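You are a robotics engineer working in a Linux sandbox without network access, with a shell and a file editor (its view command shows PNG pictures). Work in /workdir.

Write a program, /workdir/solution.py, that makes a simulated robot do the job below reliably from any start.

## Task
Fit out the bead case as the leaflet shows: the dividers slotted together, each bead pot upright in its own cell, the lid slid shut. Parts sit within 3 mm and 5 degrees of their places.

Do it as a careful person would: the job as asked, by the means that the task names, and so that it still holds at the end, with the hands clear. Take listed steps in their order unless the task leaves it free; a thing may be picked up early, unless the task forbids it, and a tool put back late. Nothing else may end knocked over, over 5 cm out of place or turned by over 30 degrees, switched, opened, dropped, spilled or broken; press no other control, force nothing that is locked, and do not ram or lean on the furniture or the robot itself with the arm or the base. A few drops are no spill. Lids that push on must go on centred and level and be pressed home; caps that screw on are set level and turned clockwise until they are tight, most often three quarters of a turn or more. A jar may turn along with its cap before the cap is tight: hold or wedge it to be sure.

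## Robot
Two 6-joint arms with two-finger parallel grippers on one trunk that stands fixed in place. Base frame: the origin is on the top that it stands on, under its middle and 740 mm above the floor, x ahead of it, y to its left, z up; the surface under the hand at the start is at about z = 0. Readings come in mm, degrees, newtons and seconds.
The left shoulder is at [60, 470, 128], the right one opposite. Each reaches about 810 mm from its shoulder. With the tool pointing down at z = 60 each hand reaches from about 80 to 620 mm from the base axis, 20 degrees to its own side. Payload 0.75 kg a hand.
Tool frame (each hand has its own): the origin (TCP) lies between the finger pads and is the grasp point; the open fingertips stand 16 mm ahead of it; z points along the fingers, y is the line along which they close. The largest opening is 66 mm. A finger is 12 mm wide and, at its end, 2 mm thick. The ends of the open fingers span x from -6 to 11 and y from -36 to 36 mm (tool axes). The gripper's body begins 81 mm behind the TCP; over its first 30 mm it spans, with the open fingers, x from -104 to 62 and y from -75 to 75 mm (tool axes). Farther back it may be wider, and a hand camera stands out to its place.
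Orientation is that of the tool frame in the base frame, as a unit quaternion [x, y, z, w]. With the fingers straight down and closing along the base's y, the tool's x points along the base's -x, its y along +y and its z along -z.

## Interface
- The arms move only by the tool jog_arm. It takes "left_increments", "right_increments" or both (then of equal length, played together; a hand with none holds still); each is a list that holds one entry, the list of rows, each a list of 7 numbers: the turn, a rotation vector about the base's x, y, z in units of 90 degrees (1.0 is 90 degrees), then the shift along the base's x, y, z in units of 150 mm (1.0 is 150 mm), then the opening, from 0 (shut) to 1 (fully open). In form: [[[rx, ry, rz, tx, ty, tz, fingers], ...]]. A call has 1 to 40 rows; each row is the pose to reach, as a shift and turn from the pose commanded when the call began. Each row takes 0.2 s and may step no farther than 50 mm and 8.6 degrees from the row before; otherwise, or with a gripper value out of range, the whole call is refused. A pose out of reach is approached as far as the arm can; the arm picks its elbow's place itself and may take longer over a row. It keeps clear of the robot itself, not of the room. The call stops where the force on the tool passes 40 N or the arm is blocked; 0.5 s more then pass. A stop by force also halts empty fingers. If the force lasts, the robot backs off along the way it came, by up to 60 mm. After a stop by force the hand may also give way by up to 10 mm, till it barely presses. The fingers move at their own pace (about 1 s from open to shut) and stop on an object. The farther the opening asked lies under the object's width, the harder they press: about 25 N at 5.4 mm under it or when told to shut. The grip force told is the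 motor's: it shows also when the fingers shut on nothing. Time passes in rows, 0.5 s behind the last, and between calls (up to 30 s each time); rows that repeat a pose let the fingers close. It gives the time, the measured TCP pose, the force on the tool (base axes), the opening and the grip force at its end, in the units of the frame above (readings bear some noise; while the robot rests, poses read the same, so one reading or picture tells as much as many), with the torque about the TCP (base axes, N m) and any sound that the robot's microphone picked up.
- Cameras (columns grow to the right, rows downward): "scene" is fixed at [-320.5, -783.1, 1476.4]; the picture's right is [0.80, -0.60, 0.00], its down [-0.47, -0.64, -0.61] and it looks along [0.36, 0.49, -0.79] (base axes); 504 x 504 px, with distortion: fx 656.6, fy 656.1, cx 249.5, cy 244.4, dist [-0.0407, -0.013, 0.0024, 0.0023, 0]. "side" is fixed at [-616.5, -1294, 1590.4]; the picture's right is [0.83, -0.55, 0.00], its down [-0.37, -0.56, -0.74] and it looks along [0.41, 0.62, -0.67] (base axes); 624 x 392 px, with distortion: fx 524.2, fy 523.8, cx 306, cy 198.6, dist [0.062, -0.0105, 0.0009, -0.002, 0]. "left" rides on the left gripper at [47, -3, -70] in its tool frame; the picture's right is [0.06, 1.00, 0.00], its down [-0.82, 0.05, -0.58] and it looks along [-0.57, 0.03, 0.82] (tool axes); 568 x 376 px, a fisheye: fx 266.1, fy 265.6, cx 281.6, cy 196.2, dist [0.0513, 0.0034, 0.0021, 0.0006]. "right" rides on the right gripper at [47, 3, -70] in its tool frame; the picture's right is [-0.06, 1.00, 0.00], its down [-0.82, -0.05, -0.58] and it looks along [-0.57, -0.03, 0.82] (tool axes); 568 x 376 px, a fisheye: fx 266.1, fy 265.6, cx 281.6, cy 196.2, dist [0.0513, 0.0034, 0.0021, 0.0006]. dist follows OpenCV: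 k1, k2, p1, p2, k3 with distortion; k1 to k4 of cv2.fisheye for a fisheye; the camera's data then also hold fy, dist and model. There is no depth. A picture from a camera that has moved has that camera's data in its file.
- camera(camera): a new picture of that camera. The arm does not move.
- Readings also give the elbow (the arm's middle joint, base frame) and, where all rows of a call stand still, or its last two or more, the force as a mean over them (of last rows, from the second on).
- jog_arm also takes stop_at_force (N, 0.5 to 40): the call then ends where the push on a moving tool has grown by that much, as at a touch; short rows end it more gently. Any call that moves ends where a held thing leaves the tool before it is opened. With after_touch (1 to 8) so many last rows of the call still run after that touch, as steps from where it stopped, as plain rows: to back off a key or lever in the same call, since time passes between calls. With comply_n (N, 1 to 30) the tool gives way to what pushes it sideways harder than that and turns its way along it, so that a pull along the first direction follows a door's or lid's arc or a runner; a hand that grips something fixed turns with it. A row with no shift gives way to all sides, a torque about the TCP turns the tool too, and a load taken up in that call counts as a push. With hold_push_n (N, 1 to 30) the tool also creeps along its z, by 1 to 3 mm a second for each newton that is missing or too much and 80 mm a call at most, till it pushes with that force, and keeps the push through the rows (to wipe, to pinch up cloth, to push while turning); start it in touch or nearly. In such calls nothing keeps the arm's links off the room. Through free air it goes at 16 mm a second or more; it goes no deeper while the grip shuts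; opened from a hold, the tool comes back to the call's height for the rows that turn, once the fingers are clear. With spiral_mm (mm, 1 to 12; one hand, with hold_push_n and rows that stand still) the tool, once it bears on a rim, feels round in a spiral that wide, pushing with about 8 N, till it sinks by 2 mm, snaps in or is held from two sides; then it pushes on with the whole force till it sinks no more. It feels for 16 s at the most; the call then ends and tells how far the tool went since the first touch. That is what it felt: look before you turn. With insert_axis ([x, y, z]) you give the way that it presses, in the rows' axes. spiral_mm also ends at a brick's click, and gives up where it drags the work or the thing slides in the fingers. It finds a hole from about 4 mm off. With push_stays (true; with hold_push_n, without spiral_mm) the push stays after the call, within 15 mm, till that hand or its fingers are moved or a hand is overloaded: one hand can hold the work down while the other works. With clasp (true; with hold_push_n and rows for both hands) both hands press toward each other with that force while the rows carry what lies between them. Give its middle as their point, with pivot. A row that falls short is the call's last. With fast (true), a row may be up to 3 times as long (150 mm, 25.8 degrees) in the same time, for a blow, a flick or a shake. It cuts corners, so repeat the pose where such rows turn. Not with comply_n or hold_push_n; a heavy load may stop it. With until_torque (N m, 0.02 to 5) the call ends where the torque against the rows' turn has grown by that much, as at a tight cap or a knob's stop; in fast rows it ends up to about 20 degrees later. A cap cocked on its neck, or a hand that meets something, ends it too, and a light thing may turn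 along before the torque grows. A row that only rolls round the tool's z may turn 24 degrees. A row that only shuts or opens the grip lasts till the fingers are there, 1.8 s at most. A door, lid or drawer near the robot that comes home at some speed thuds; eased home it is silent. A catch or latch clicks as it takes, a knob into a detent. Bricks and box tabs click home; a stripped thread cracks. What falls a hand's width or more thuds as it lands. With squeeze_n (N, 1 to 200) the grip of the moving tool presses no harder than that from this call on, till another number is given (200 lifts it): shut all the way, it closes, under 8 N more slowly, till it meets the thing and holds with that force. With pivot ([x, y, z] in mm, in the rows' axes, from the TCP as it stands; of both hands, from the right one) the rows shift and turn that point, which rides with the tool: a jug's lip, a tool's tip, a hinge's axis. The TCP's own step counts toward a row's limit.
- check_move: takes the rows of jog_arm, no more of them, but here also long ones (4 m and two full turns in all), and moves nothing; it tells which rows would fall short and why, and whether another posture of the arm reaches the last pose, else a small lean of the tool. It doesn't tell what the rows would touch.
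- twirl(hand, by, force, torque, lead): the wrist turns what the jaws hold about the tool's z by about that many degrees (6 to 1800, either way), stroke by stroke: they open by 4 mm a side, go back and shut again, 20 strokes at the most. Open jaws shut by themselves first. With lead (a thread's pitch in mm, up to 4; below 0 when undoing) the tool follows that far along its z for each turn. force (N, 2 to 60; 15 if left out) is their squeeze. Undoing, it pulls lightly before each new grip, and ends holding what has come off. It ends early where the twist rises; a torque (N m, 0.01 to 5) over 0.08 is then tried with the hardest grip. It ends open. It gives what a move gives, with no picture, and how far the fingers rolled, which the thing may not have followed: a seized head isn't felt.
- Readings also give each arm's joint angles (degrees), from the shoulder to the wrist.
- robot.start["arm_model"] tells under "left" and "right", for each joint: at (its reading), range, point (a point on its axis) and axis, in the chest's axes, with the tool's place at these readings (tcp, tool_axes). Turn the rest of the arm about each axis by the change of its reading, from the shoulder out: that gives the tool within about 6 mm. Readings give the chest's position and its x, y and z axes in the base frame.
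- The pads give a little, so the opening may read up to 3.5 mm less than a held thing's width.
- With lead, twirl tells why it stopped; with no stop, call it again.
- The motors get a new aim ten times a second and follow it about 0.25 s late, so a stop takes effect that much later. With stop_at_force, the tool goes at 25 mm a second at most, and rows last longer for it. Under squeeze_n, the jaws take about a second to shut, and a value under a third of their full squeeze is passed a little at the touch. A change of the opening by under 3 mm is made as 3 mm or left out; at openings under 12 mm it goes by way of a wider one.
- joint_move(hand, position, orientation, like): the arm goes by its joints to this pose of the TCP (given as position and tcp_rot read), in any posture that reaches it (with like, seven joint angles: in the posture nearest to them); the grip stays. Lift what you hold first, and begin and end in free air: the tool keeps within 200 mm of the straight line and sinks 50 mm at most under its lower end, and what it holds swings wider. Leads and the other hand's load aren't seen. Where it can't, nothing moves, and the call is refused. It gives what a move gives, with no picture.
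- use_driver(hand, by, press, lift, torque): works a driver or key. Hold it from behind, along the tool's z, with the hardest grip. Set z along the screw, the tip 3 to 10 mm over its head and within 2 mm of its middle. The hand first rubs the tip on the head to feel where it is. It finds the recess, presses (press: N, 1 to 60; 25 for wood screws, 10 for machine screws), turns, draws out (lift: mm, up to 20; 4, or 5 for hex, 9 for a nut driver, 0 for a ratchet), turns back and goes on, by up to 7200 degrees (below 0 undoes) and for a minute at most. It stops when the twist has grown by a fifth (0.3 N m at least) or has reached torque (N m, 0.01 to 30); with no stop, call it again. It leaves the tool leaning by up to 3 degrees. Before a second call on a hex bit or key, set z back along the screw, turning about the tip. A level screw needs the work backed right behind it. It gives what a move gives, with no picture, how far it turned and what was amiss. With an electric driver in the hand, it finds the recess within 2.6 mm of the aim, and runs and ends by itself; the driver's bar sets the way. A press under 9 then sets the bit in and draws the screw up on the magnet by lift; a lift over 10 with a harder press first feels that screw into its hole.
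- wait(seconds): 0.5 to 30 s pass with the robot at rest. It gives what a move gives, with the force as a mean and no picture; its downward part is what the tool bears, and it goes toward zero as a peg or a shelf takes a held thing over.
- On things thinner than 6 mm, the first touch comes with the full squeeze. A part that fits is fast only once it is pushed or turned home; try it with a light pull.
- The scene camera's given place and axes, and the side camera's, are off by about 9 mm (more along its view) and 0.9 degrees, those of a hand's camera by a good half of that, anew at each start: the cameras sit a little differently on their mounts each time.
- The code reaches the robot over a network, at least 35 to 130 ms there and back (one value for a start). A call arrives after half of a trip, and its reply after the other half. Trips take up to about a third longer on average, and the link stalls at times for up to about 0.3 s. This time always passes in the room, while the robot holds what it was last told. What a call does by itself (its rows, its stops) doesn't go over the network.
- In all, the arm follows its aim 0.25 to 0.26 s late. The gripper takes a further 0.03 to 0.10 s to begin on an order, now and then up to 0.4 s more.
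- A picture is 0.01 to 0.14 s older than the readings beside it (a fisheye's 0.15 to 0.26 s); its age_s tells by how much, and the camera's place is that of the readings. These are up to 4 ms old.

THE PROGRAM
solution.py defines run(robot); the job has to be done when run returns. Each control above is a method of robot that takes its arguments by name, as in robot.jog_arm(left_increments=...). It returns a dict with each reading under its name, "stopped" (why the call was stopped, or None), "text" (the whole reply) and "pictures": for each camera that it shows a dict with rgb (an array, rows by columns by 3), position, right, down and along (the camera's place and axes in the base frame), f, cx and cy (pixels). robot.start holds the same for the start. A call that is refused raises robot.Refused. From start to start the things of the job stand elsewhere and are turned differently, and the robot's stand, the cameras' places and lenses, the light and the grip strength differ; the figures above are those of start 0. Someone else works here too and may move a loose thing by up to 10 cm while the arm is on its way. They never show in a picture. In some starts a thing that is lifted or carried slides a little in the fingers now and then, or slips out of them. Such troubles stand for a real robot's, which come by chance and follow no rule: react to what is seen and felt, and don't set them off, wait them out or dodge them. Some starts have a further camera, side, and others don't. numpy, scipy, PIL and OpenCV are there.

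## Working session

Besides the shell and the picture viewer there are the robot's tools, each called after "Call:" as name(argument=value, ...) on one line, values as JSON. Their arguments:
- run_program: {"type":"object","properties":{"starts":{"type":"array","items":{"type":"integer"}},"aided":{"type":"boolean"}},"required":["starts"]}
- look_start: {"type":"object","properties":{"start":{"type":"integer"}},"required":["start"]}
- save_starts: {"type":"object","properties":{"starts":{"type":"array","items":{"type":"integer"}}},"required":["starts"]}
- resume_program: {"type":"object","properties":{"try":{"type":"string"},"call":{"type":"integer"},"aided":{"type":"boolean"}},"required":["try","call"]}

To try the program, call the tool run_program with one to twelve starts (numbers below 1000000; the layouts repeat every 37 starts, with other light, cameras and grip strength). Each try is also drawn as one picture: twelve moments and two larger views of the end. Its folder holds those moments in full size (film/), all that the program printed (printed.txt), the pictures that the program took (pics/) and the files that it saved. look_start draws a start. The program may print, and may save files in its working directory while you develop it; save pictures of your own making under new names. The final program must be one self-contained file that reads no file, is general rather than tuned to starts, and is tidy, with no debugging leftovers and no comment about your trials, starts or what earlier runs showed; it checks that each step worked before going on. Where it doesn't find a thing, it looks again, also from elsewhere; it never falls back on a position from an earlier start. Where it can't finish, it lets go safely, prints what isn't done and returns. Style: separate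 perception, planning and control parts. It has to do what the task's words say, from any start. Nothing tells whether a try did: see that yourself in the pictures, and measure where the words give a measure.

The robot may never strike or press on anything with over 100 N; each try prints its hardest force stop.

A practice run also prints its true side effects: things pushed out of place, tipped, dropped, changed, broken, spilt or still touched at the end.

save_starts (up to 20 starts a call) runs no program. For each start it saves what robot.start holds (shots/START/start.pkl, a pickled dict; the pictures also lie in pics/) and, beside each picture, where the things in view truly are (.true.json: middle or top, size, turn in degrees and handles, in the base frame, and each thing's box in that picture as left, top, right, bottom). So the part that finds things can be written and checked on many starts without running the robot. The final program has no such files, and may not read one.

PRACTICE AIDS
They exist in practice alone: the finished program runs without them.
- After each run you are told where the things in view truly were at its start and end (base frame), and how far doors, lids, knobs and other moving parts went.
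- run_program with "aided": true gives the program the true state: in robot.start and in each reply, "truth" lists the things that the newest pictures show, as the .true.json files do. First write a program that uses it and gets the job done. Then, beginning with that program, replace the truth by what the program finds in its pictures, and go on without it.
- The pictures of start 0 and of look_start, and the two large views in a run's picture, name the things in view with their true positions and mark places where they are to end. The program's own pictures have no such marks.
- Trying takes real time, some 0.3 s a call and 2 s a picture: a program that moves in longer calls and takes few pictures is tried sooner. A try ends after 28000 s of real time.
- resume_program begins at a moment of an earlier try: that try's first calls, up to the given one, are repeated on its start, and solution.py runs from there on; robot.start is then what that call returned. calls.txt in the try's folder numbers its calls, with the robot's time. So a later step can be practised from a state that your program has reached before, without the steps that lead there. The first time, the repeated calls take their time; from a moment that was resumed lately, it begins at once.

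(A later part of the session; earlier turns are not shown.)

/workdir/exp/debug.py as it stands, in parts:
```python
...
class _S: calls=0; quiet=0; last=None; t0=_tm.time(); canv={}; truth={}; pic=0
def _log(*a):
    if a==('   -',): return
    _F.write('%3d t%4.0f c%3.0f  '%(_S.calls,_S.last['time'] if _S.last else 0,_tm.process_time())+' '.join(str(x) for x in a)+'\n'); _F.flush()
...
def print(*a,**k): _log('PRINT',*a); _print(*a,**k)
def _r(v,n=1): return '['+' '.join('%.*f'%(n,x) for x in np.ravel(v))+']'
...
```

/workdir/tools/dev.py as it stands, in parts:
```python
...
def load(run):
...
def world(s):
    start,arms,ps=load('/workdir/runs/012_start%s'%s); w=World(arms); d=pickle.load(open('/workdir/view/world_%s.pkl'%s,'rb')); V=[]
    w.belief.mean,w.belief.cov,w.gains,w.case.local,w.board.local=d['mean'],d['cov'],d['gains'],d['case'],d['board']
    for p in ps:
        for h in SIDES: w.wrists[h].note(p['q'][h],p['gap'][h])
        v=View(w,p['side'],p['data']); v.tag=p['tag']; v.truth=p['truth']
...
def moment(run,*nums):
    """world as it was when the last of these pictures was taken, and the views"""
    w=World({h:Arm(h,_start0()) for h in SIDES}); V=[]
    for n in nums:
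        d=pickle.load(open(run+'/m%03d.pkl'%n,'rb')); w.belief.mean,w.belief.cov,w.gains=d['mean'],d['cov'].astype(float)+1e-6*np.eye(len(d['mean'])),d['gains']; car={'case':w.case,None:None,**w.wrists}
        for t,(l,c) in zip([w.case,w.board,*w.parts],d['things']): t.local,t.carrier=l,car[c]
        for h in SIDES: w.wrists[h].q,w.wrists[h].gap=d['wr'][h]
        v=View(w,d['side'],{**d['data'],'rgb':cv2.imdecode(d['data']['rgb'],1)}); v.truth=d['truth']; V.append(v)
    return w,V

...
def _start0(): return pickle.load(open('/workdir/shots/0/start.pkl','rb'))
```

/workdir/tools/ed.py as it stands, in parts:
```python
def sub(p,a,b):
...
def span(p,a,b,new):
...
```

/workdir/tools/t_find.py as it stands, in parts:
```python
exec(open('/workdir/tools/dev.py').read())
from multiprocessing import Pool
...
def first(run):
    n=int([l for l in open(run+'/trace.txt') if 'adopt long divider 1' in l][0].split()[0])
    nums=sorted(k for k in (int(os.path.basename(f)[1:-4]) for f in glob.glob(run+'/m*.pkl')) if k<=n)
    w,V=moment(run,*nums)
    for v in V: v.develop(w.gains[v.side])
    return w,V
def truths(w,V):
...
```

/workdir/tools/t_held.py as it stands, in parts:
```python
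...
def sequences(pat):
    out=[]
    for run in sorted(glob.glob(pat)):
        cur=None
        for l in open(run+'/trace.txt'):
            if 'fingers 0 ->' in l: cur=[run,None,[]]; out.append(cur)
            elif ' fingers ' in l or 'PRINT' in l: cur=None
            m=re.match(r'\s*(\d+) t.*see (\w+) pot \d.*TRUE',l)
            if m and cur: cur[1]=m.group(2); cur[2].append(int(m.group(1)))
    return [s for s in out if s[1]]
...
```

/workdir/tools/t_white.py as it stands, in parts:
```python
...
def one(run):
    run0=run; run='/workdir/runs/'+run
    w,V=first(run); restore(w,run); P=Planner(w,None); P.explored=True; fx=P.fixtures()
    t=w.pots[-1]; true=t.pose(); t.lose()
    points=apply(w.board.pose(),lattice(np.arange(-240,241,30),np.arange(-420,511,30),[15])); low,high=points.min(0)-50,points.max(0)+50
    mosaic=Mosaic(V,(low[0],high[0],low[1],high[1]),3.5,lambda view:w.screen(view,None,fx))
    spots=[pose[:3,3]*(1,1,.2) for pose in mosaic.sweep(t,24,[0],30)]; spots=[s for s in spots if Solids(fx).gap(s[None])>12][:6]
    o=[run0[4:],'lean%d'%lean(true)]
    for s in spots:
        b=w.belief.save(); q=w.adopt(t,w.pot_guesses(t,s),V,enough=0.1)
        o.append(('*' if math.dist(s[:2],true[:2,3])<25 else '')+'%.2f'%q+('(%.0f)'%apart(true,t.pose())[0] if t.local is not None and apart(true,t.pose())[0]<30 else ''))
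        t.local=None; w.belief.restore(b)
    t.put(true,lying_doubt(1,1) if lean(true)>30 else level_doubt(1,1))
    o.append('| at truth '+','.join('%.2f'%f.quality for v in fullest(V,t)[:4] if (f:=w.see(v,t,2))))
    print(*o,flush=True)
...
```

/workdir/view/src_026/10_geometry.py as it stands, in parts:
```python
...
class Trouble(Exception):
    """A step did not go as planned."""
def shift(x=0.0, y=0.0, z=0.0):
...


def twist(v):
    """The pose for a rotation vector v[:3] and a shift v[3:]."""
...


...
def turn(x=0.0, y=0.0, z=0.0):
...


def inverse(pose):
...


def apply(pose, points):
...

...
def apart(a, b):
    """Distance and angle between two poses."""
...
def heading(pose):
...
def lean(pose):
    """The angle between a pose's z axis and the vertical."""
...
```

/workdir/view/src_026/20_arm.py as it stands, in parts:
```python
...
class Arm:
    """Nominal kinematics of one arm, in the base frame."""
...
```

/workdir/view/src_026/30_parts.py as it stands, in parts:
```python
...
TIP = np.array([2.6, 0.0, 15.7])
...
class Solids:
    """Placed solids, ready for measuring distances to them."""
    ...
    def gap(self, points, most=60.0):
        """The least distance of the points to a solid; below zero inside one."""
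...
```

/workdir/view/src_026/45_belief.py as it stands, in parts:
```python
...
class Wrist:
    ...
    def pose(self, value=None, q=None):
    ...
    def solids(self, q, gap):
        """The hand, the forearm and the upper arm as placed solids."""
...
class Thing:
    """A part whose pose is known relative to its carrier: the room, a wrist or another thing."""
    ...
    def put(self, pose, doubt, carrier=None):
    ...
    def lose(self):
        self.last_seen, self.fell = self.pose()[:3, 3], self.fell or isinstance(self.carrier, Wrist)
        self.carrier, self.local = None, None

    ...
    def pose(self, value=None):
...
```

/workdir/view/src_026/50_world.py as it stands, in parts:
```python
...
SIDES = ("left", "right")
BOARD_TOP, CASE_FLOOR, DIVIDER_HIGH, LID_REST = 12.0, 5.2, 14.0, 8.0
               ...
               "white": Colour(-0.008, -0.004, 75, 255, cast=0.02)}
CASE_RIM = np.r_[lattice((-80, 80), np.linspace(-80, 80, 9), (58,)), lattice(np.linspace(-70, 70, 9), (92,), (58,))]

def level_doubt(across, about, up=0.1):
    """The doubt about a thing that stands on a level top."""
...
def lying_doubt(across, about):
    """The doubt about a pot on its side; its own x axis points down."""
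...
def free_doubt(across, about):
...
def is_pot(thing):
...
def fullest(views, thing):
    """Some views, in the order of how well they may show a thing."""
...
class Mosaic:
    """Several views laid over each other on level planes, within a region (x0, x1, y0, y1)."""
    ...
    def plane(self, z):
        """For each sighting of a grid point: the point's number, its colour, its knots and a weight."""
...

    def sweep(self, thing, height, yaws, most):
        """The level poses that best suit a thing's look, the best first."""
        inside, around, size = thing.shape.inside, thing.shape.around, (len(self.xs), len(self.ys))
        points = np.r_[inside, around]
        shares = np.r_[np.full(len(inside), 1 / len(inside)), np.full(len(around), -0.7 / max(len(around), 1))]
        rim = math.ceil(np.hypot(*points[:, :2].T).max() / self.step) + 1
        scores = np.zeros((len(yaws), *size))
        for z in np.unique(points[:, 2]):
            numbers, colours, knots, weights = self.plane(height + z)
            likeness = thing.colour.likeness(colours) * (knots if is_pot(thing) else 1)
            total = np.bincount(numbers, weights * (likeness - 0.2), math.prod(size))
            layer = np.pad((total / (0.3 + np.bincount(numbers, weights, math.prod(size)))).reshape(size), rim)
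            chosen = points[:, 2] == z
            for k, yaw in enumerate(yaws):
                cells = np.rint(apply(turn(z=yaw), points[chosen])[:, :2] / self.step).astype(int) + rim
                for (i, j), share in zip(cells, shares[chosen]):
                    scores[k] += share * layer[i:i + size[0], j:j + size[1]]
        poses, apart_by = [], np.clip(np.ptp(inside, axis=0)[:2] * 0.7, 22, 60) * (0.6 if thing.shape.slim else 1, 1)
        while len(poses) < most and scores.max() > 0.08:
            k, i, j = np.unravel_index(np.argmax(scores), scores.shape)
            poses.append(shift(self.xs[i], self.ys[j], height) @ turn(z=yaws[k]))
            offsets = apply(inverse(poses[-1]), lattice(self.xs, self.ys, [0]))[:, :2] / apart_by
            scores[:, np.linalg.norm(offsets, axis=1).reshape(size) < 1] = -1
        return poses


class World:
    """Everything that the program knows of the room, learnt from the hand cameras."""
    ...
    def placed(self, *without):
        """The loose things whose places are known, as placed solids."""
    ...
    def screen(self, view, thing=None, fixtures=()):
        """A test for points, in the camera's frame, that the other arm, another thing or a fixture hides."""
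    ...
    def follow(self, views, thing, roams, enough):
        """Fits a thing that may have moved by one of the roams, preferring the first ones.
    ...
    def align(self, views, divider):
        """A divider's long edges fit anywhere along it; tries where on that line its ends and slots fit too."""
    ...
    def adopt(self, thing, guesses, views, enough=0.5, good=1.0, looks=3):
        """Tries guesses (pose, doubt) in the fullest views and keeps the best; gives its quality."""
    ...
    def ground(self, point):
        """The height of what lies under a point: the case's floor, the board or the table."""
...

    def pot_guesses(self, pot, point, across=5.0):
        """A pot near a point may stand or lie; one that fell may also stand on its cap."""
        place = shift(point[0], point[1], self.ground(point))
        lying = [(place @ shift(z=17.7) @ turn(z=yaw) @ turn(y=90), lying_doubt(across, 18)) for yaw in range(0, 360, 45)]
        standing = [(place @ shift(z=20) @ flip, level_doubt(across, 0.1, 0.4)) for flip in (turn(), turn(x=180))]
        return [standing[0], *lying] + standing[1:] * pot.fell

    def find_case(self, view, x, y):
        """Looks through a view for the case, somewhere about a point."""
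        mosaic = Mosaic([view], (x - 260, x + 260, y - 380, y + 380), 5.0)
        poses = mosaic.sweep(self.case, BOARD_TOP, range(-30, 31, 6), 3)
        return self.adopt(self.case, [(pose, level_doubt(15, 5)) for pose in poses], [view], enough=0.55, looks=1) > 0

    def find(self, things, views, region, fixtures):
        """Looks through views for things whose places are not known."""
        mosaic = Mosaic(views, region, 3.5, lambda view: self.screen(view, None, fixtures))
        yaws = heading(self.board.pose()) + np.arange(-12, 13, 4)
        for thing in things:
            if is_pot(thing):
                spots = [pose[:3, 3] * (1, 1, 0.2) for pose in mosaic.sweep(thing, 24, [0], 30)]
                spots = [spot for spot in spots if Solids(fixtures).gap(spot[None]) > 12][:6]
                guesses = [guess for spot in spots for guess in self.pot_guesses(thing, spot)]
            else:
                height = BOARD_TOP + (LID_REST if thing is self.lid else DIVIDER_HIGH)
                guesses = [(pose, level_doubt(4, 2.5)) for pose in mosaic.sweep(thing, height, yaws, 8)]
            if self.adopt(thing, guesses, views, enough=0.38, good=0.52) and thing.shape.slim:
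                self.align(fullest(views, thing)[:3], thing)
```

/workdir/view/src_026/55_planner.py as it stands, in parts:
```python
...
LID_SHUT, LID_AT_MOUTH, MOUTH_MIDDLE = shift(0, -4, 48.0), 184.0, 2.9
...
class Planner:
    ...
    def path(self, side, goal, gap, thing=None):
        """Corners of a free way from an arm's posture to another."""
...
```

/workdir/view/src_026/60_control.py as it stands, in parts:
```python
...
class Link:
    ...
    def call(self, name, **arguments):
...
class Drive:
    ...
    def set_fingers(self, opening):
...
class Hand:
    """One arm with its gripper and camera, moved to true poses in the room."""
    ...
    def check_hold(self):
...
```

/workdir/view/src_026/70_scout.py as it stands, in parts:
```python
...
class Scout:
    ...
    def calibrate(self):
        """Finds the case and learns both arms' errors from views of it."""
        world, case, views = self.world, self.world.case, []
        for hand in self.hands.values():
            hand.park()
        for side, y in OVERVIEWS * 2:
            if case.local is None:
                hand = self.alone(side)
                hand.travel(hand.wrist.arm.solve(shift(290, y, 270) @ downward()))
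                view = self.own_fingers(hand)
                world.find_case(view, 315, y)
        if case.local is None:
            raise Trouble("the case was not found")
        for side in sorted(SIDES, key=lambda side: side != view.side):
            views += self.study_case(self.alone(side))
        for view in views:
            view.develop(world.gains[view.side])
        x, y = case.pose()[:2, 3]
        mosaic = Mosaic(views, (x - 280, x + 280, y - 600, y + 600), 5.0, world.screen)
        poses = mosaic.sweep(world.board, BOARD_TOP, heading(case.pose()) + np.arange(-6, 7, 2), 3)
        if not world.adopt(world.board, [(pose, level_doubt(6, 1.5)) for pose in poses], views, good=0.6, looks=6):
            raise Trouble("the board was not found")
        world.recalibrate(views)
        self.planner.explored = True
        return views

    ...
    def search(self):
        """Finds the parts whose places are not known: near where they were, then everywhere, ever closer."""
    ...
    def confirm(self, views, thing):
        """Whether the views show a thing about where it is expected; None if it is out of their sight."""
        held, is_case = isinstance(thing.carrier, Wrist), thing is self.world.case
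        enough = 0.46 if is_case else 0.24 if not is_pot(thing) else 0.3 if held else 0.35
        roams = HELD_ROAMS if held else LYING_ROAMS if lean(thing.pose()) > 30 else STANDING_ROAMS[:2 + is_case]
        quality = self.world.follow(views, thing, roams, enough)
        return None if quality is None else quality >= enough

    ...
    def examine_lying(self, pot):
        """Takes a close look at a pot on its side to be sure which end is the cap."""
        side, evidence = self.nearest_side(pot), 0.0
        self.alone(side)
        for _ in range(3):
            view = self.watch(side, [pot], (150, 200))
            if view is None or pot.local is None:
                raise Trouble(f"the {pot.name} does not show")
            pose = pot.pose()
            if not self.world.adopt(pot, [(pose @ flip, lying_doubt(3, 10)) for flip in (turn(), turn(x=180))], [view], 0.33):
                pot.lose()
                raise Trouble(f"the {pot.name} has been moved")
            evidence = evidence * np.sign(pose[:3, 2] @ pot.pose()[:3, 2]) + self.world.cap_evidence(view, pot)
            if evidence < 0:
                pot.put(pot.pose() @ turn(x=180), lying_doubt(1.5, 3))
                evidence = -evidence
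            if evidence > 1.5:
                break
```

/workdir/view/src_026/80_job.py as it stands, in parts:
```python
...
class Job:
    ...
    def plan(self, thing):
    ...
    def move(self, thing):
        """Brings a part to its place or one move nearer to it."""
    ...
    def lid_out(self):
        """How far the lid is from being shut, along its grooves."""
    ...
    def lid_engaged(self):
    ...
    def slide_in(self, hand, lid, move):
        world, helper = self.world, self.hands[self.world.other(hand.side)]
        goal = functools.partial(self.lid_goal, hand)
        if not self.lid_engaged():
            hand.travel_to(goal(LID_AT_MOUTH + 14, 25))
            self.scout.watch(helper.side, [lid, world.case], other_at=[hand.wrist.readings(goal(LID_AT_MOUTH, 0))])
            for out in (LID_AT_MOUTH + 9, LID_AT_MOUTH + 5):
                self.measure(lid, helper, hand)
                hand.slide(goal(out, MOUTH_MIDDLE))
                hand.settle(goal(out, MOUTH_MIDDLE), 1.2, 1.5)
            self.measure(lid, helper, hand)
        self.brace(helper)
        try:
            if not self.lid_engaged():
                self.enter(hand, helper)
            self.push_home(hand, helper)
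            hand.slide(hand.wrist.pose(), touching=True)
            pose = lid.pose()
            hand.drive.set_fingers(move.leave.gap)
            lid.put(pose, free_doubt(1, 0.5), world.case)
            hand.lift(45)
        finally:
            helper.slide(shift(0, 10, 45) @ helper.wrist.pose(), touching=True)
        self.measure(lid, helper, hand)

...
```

View /workdir/view/a.png

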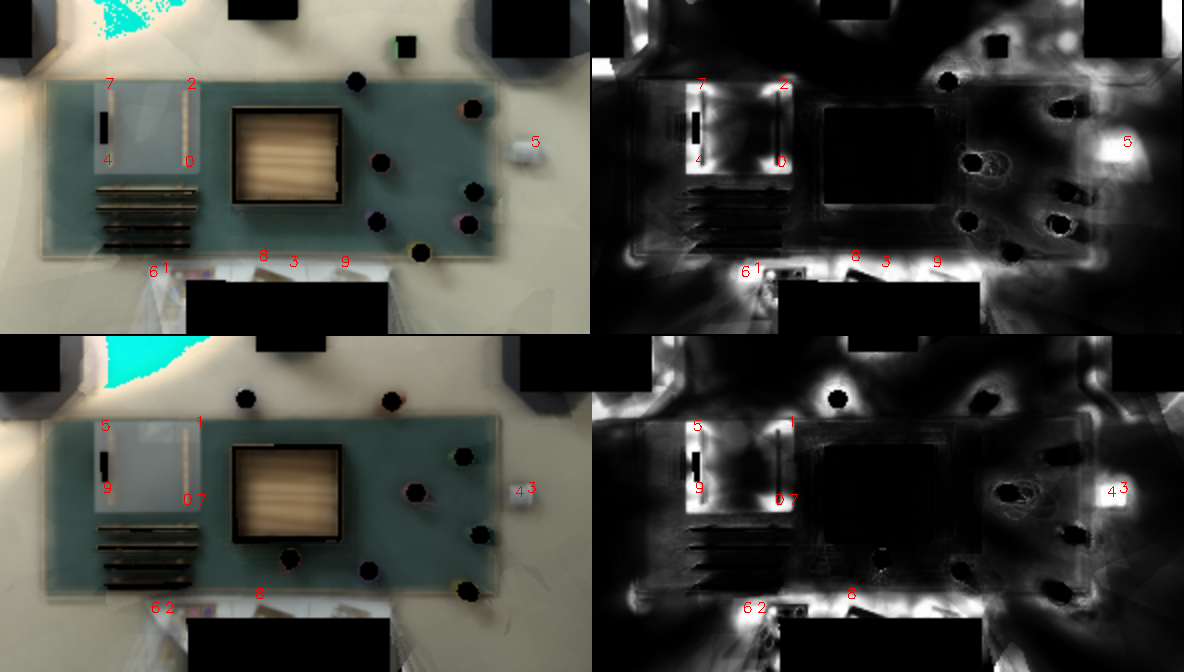

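```bash
cd /workdir && export OMP_NUM_THREADS=1 && python3 - <<'E'
exec(open('tools/ed.py').read())
sub('src/50_world.py','''                spots = [pose[:3, 3] * (1, 1, 0.2) for pose in mosaic.sweep(thing, 24, [0], 30)]
                spots = [spot for spot in spots if Solids(fixtures).gap(spot[None]) > 12][:6]
''','''                solids = Solids(fixtures + self.placed())
                spots = [pose[:3, 3] for pose in mosaic.sweep(thing, 24, [0], 40)]
                spots = [spot for spot in spots if solids.gap(spot * [(1, 1, 0.2), (1, 1, 1.2)]) > 11][:8]
''')
sub('src/70_scout.py','''0.3 if held else 0.35''','''0.28 if held or lying else 0.35''')
sub('src/70_scout.py','''        held, is_case = isinstance(thing.carrier, Wrist), thing is self.world.case
''','''        held, lying, is_case = isinstance(thing.carrier, Wrist), lean(thing.pose()) > 30, thing is self.world.case
''')
sub('src/70_scout.py','LYING_ROAMS if lean(thing.pose()) > 30 else','LYING_ROAMS if lying else')
sub('src/70_scout.py','[view], 0.33):','[view], 0.3):')
sub('src/80_job.py','''            pose = lid.pose()
            hand.drive.set_fingers(move.leave.gap)
            lid.put(pose, free_doubt(1, 0.5), world.case)
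''','''            if not self.lid_engaged():
                raise Trouble("the lid is not in its grooves")
            hand.drive.set_fingers(move.leave.gap)
            lid.put(world.case.pose() @ shift(y=-self.lid_out()) @ LID_SHUT, (0.05, 0.05, 0.2, 0.3, 1, 0.2), world.case)
''')
E
cat > tools/t_slide.py <<'E'
exec(open('/workdir/tools/dev.py').read())
import re,os
for run in sorted(glob.glob('/workdir/runs/02[4-9]_start*')+glob.glob('/workdir/runs/03*_start*')):
    if sys.argv[1:] and not any(a in run for a in sys.argv[1:]): continue
    L=open(run+'/trace.txt').read().split('\n'); out=[]; armed=False; n=0
    for l in L:
        if ' fingers 0 ' in l: armed=True
        if 'left the tool' in l: out.append('DROP:'+name[:6]); armed=False
        if 'ROUTE' in l: name=re.search(r'ROUTE (.*?) (left|right)',l).group(1); side=re.search(r'ROUTE (.*?) (left|right)',l).group(2)
        if armed and ' see '+name in l:
            armed=False; k=int(l.split()[0]); n+=1
            later=[j for j in range(k+1,k+14) if os.path.exists(run+'/m%03d.pkl'%j)]
            if not later: continue
            g=[]
            for j in (k,later[0]):
                d=pickle.load(open(run+'/m%03d.pkl'%j,'rb')); w=World({h:Arm(h,_start0()) for h in SIDES}) if j==k else w
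                every=[w.case,w.board,*w.parts]; i=[t.name for t in every].index(name); loc,c=d['things'][i]
                if c in SIDES: g.append(loc@twist(d['mean'][w.belief.blocks[name]]))
            if len(g)==2:
                a=apart(inverse(g[0])@shift(*TIP),inverse(g[1])@shift(*TIP))
                if a[0]>2.5 or a[1]>3.5: out.append('%s@%d %.0fmm/%.0fd'%(name[:6],k,*a))
    print(run[14:],n,*out,sep=' | ')
E
python3 tools/t_slide.py
```

```text
024_start37 | 15
024_start41 | 13 | blue p@454 3mm/1d
024_start42 | 16
024_start46 | 20 | DROP:pink p
024_start51 | 15
024_start55 | 17
024_start60 | 16
024_start62 | 17
024_start64 | 0
024_start70 | 23 | short @231 4mm/1d | DROP:orange
024_start71 | 17 | white @476 4mm/1d
024_start73 | 0
025_start75 | 15 | teal p@404 3mm/0d
025_start80 | 18 | green @363 3mm/2d
025_start81 | 14
025_start84 | 15 | long d@77 3mm/0d
025_start85 | 5 | short @345 3mm/5d
025_start86 | 15 | short @173 4mm/0d
025_start89 | 17
025_start91 | 0
025_start93 | 4
025_start94 | 15
025_start95 | 14
025_start96 | 16 | short @198 3mm/0d
026_start100 | 15 | DROP:red po
026_start102 | 14
026_start103 | 15
026_start104 | 16
026_start105 | 15
026_start106 | 23
026_start109 | 17
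026_start110 | 20 | orange@304 6mm/2d
026_start85 | 15 | red po@258 1mm/4d | DROP:orange | DROP:orange
026_start91 | 22 | purple@575 1mm/5d | lid@806 3mm/1d
026_start93 | 14
026_start98 | 16
```

```bash
cd /workdir && for f in runs/02*/trace.txt; do if grep -q "left the tool" $f; then echo $f; grep -B3 "left the tool" $f | cut -c1-110; grep -A40 "left the tool" $f | grep -m1 -A0 "adopt.*pot 0.[3-9]" | cut -c1-120; fi; done
```

```text
runs/022_start16/trace.txt
607 t1468 c339   slide l to[353 145 64] miss[1.2 -0.5] gap42.8 F[1 -3 -1]
608 t1470 c339   slide l to[353 145 64] miss[0.7 0.3] gap42.8 F[2 -1 -1]
609 t1472 c339   fingers 0 -> 34.9
610 t1474 c339  STOPPED stopped in row 7 (left hand): the held thing left the tool; the commanded pose is now 
622 t1510 c346    adopt red pot 0.63 30 [50.0 61.2 25.2] ax[-0.1 -0.2]
runs/022_start3/trace.txt
401 t 947 c221   slide l to[428 355 38] miss[1.4 0.7] gap58.1 F[-6 0 0]
402 t 948 c221   slide l to[428 355 38] miss[0.8 -0.8] gap58.1 F[1 -1 -1]
403 t 950 c221   fingers 0 -> 34.6
404 t 953 c221  STOPPED stopped in row 8 (left hand): the held thing left the tool; the commanded pose is now 
418 t1002 c227    adopt blue pot 0.79 30 [108.5 352.7 19.5] ax[0.0 0.1]
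runs/024_start46/trace.txt
554 t1305 c338    see pink pot 0.64 l0.64,l0.64 [138.0 262.0 19.5] ax[0.2 -0.1] TRUE[138 262 20] yaw-36 tilt0
555 t1307 c338   slide l to[436 258 61] miss[0.4 1.1] gap57.7 F[2 -0 0]
556 t1309 c338   fingers 0 -> 34.3
557 t1312 c338  STOPPED stopped in row 10 (left hand): the held thing left the tool; the commanded pose is now
569 t1350 c345    adopt pink pot 0.62 30 [165.1 298.2 17.6] ax[33.7 46.3]
runs/024_start70/trace.txt
324 t 845 c214   slide l to[197 321 61] miss[1.0 0.4] gap58.4 F[-2 -0 -2]
325 t 847 c214   fingers 0 -> 34.3
326 t 850 c214   slide l to[196 322 130] miss[0.5 1.3] gap34.3 F[-0 1 -2]
327 t 853 c215  STOPPED stopped in row 9 (left hand): the held thing left the tool; the commanded pose is now 
339 t 893 c218    adopt orange pot 0.67 30 [-32.1 293.9 17.9] ax[54.9 16.5]
runs/026_start100/trace.txt
256 t 671 c212    see red pot 0.66 r0.66,r0.66 [149.4 19.4 20.4] ax[-0.1 -0.1] 
257 t 674 c212   slide r to[459 2 61] miss[1.1 0.0] gap58.0 F[-3 -3 -1]
258 t 676 c212   fingers 0 -> 34.4
259 t 678 c212  STOPPED stopped in row 5 (right hand): the held thing left the tool; the commanded pose is now
270 t 710 c215    adopt red pot 0.81 60 [143.0 16.3 20.1] ax[-0.1 -0.0]
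runs/026_start85/trace.txt
281 t 747 c224   slide r to[186 -41 61] miss[0.6 -0.0] gap58.1 F[-1 -0 -1]
282 t 749 c224   fingers 0 -> 34.3
283 t 752 c224   slide r to[186 -41 129] miss[1.2 -0.2] gap34.3 F[-1 -3 -2]
284 t 754 c224  STOPPED stopped in row 6 (right hand): the held thing left the tool; the commanded pose is now
--
328 t 891 c252    see orange pot 0.64 r0.64,r0.61 [49.2 -1.5 25.1] ax[0.1 0.0] TRUE[50 -2 25] yaw156 tilt0
329 t 894 c252   slide r to[362 -12 66] miss[0.5 1.1] gap58.5 F[-3 -3 -1]
330 t 895 c252   fingers 0 -> 34.7
331 t 898 c252  STOPPED stopped in row 6 (right hand): the held thing left the tool; the commanded pose is now
296 t 797 c230    adopt orange pot 0.57 60 [-131.6 -87.0 17.1] ax[20.5 -53.5]
```

```bash
cd /workdir && export OMP_NUM_THREADS=1 && python3 - <<'E'
exec(open('tools/ed.py').read())
span('src/50_world.py','    def sweep(self, thing, height, yaws, most):','        poses, apart_by','''    def sweep(self, thing, heights, yaws, most):
        """The level poses that best suit a thing's look, the best first."""
        inside, around, size = thing.shape.inside, thing.shape.around, (len(self.xs), len(self.ys))
        points = np.r_[inside, around]
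        shares = np.r_[np.full(len(inside), 1 / len(inside)), np.full(len(around), -0.7 / max(len(around), 1))]
        rim = math.ceil(np.hypot(*points[:, :2].T).max() / self.step) + 1
        scores = np.zeros((len(heights), len(yaws), *size))
        for (h, height), z in itertools.product(enumerate(heights), np.unique(points[:, 2])):
            numbers, colours, knots, weights = self.plane(height + z)
            likeness = thing.colour.likeness(colours) * (knots if is_pot(thing) else 1)
            total = np.bincount(numbers, weights * (likeness - 0.2), math.prod(size))
            layer = np.pad((total / (0.3 + np.bincount(numbers, weights, math.prod(size)))).reshape(size), rim)
            chosen = points[:, 2] == z
            for k, yaw in enumerate(yaws):
                cells = np.rint(apply(turn(z=yaw), points[chosen])[:, :2] / self.step).astype(int) + rim
                for (i, j), share in zip(cells, shares[chosen]):
                    scores[h, k] += share * layer[i:i + size[0], j:j + size[1]]
''')
sub('src/50_world.py','''            k, i, j = np.unravel_index(np.argmax(scores), scores.shape)
            poses.append(shift(self.xs[i], self.ys[j], height) @ turn(z=yaws[k]))''','''            h, k, i, j = np.unravel_index(np.argmax(scores), scores.shape)
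            poses.append(shift(self.xs[i], self.ys[j], heights[h]) @ turn(z=yaws[k]))''')
sub('src/50_world.py','scores[:, np.linalg.norm(offsets, axis=1).reshape(size) < 1] = -1','scores[..., np.linalg.norm(offsets, axis=1).reshape(size) < 1] = -1')
sub('src/50_world.py','mosaic.sweep(self.case, BOARD_TOP, range','mosaic.sweep(self.case, [BOARD_TOP], range')
sub('src/70_scout.py','mosaic.sweep(world.board, BOARD_TOP, heading','mosaic.sweep(world.board, [BOARD_TOP], heading')
span('src/50_world.py','    def pot_guesses(','    def find_case(','''    def pot_guesses(self, pot, mosaic, fixtures):
        """A pot stands or lies where its colour shows; one that fell may also be on its cap or lean on something."""
        fixed, loose = Solids(fixtures), Solids(self.placed())
        spots = [pose[:3, 3] for pose in mosaic.sweep(pot, (24, 34, 44, 54, 64) if pot.fell else [24], [0], 40)]
        spots = [spot for spot in spots if fixed.gap(spot * [(1, 1, 0.2)]) > 12 and loose.gap(spot + [(0, 0, 5)]) > 8]
        for spot in spots[:8]:
            place = shift(*spot[:2], self.ground(spot))
            yield from ((place @ shift(z=20) @ turn(y=tilt), level_doubt(5, 0.1, 0.4)) for tilt in (0, 180)[:1 + pot.fell])
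            yield from ((place @ shift(z=17.7) @ turn(z=yaw) @ turn(y=90), lying_doubt(5, 18)) for yaw in range(0, 360, 45))
        for spot, (tilt, step) in itertools.product(spots[:2 * pot.fell], LEANINGS):
            for yaw in range(0, 360, step):
                yield shift(*spot + (0, 0, 4)) @ turn(z=yaw) @ turn(y=tilt), np.array([15, 15, 1, 6, 6, 6])

''')
span('src/50_world.py','    def find(self, things',None,'''    def find(self, things, views, region, fixtures):
        """Looks through views for things whose places are not known."""
        mosaic = Mosaic(views, region, 3.5, lambda view: self.screen(view, None, fixtures))
        yaws = heading(self.board.pose()) + np.arange(-12, 13, 4)
        for thing in things:
            if is_pot(thing):
                guesses = list(self.pot_guesses(thing, mosaic, fixtures))
            else:
                height = BOARD_TOP + (LID_REST if thing is self.lid else DIVIDER_HIGH)
                guesses = [(pose, level_doubt(4, 2.5)) for pose in mosaic.sweep(thing, [height], yaws, 8)]
            if self.adopt(thing, guesses, views, enough=0.38, good=0.68 if thing.fell else 0.52) and thing.shape.slim:
                self.align(fullest(views, thing)[:3], thing)
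''')
sub('src/50_world.py','CASE_RIM = ','LEANINGS = ((0, 360), (35, 60), (70, 40), (110, 40), (145, 60), (180, 360))\nCASE_RIM = ')
sub('src/45_belief.py','self.fell or isinstance(self.carrier, Wrist)','self.fell or self.carrier is not None')
E
cat > exp/drop.py <<'E'
_follow2=Hand.follow
class _D: plan=None
def follow2(h,path,touching=False):
    w=h.world; load=h.load
    if _D.plan is None:
        _D.rng=np.random.default_rng(int(abs(h.link.robot.start['left_position'][0])*1000+abs(h.link.robot.start['right_position'][1])*10))
        _D.plan=set(_D.rng.choice(9,2,replace=False).tolist()); _log('DROPPLAN',_D.plan)
    if load in w.pots and w.pots.index(load) in _D.plan and len(path)>6:
        rel=inverse(h.wrist.pose())@load.pose(); P=np.array([(inverse(w.case.pose())@h.wrist.pose(q=q)@rel)[:3,3] for q in path])
        d=np.r_[0,np.linalg.norm(np.diff(P[:,:2],axis=0),axis=1)]*(np.abs(P[:,:2])<(90,102)).all(1)
        if d.sum()>25:
            _D.plan.discard(w.pots.index(load)); k=_D.rng.choice(len(d),p=d/d.sum())
            h.drive.follow(path[:k+1],False); _log('INJECT',load.name,_r(P[k],0))
            try: h.drive.set_fingers(44)
            except Trouble: pass
            h.link.call('wait',seconds=2.0); h.drive.set_fingers(0.0); h.check_hold()
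    return _follow2(h,path,touching)
Hand.follow=follow2
_lose=Thing.lose
_adopt2=World.adopt
def adopt2(w,thing,guesses,views,*a,**k):
    q=_adopt2(w,thing,guesses,views,*a,**k)
    if thing in w.pots and thing.fell:
        tr=[(v.num,x) for v in views for x in _S.truths.get(v.num,[]) if thing.name.split()[0] in x['name'].split() and 'board' not in x['name']]
        c=[x for v in views for x in _S.truths.get(v.num,[]) if 'bead case' in x['name'] and x['centre'][2]<80]
        if tr and c: C=shift(*c[0]['centre'])@turn(z=c[0]['yaw']+90)@shift(z=-29); _log('    FELL truth',_r(apply(inverse(C),tr[-1][1]['centre']),0),'tilt',tr[-1][1]['tilt'],'views',[v.num for v in views],'est lean %.0f'%lean(thing.pose()) if thing.local is not None else '')
    return q
World.adopt=adopt2
_S.truths={}
_picture2=Hand.picture
def picture2(h):
    v=_picture2(h); _S.truths[v.num]=_S.truth; return v
Hand.picture=picture2
E
sed -i 's/spots=\[pose\[:3,3\]\*(1,1,.2) for pose in mosaic.sweep(t,24,/spots=[pose[:3,3]*(1,1,.2) for pose in mosaic.sweep(t,[24],/' tools/t_white.py
python3 tools/t_find.py 026_start106 026_start110; EXTRA=exp/drop.py tools/mk.sh -
```

```text
start106 lon:0.82/0 lon:0.79/0 sho:0.69/0 sho:0.54/0 lid:0.65/0 red:0.78/1 ora:0.76/1 yel:0.77/2 gre:0.64/1 tea:0.75/2 blu:0.69/1 pur:0.76/1 pin:0.83/1 whi:0.51/2 T66
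start110 lon:0.74/0 lon:0.65/0 sho:0.63/1 sho:0.55/1 lid:0.59/1 red:0.73/1 ora:0.46/1 yel:0.61/1 gre:0.56/1 tea:0.63/1 blu:0.52/1 pur:0.56/1 pin:0.62/1 whi:0.60/0 T71
2378 solution.py
```

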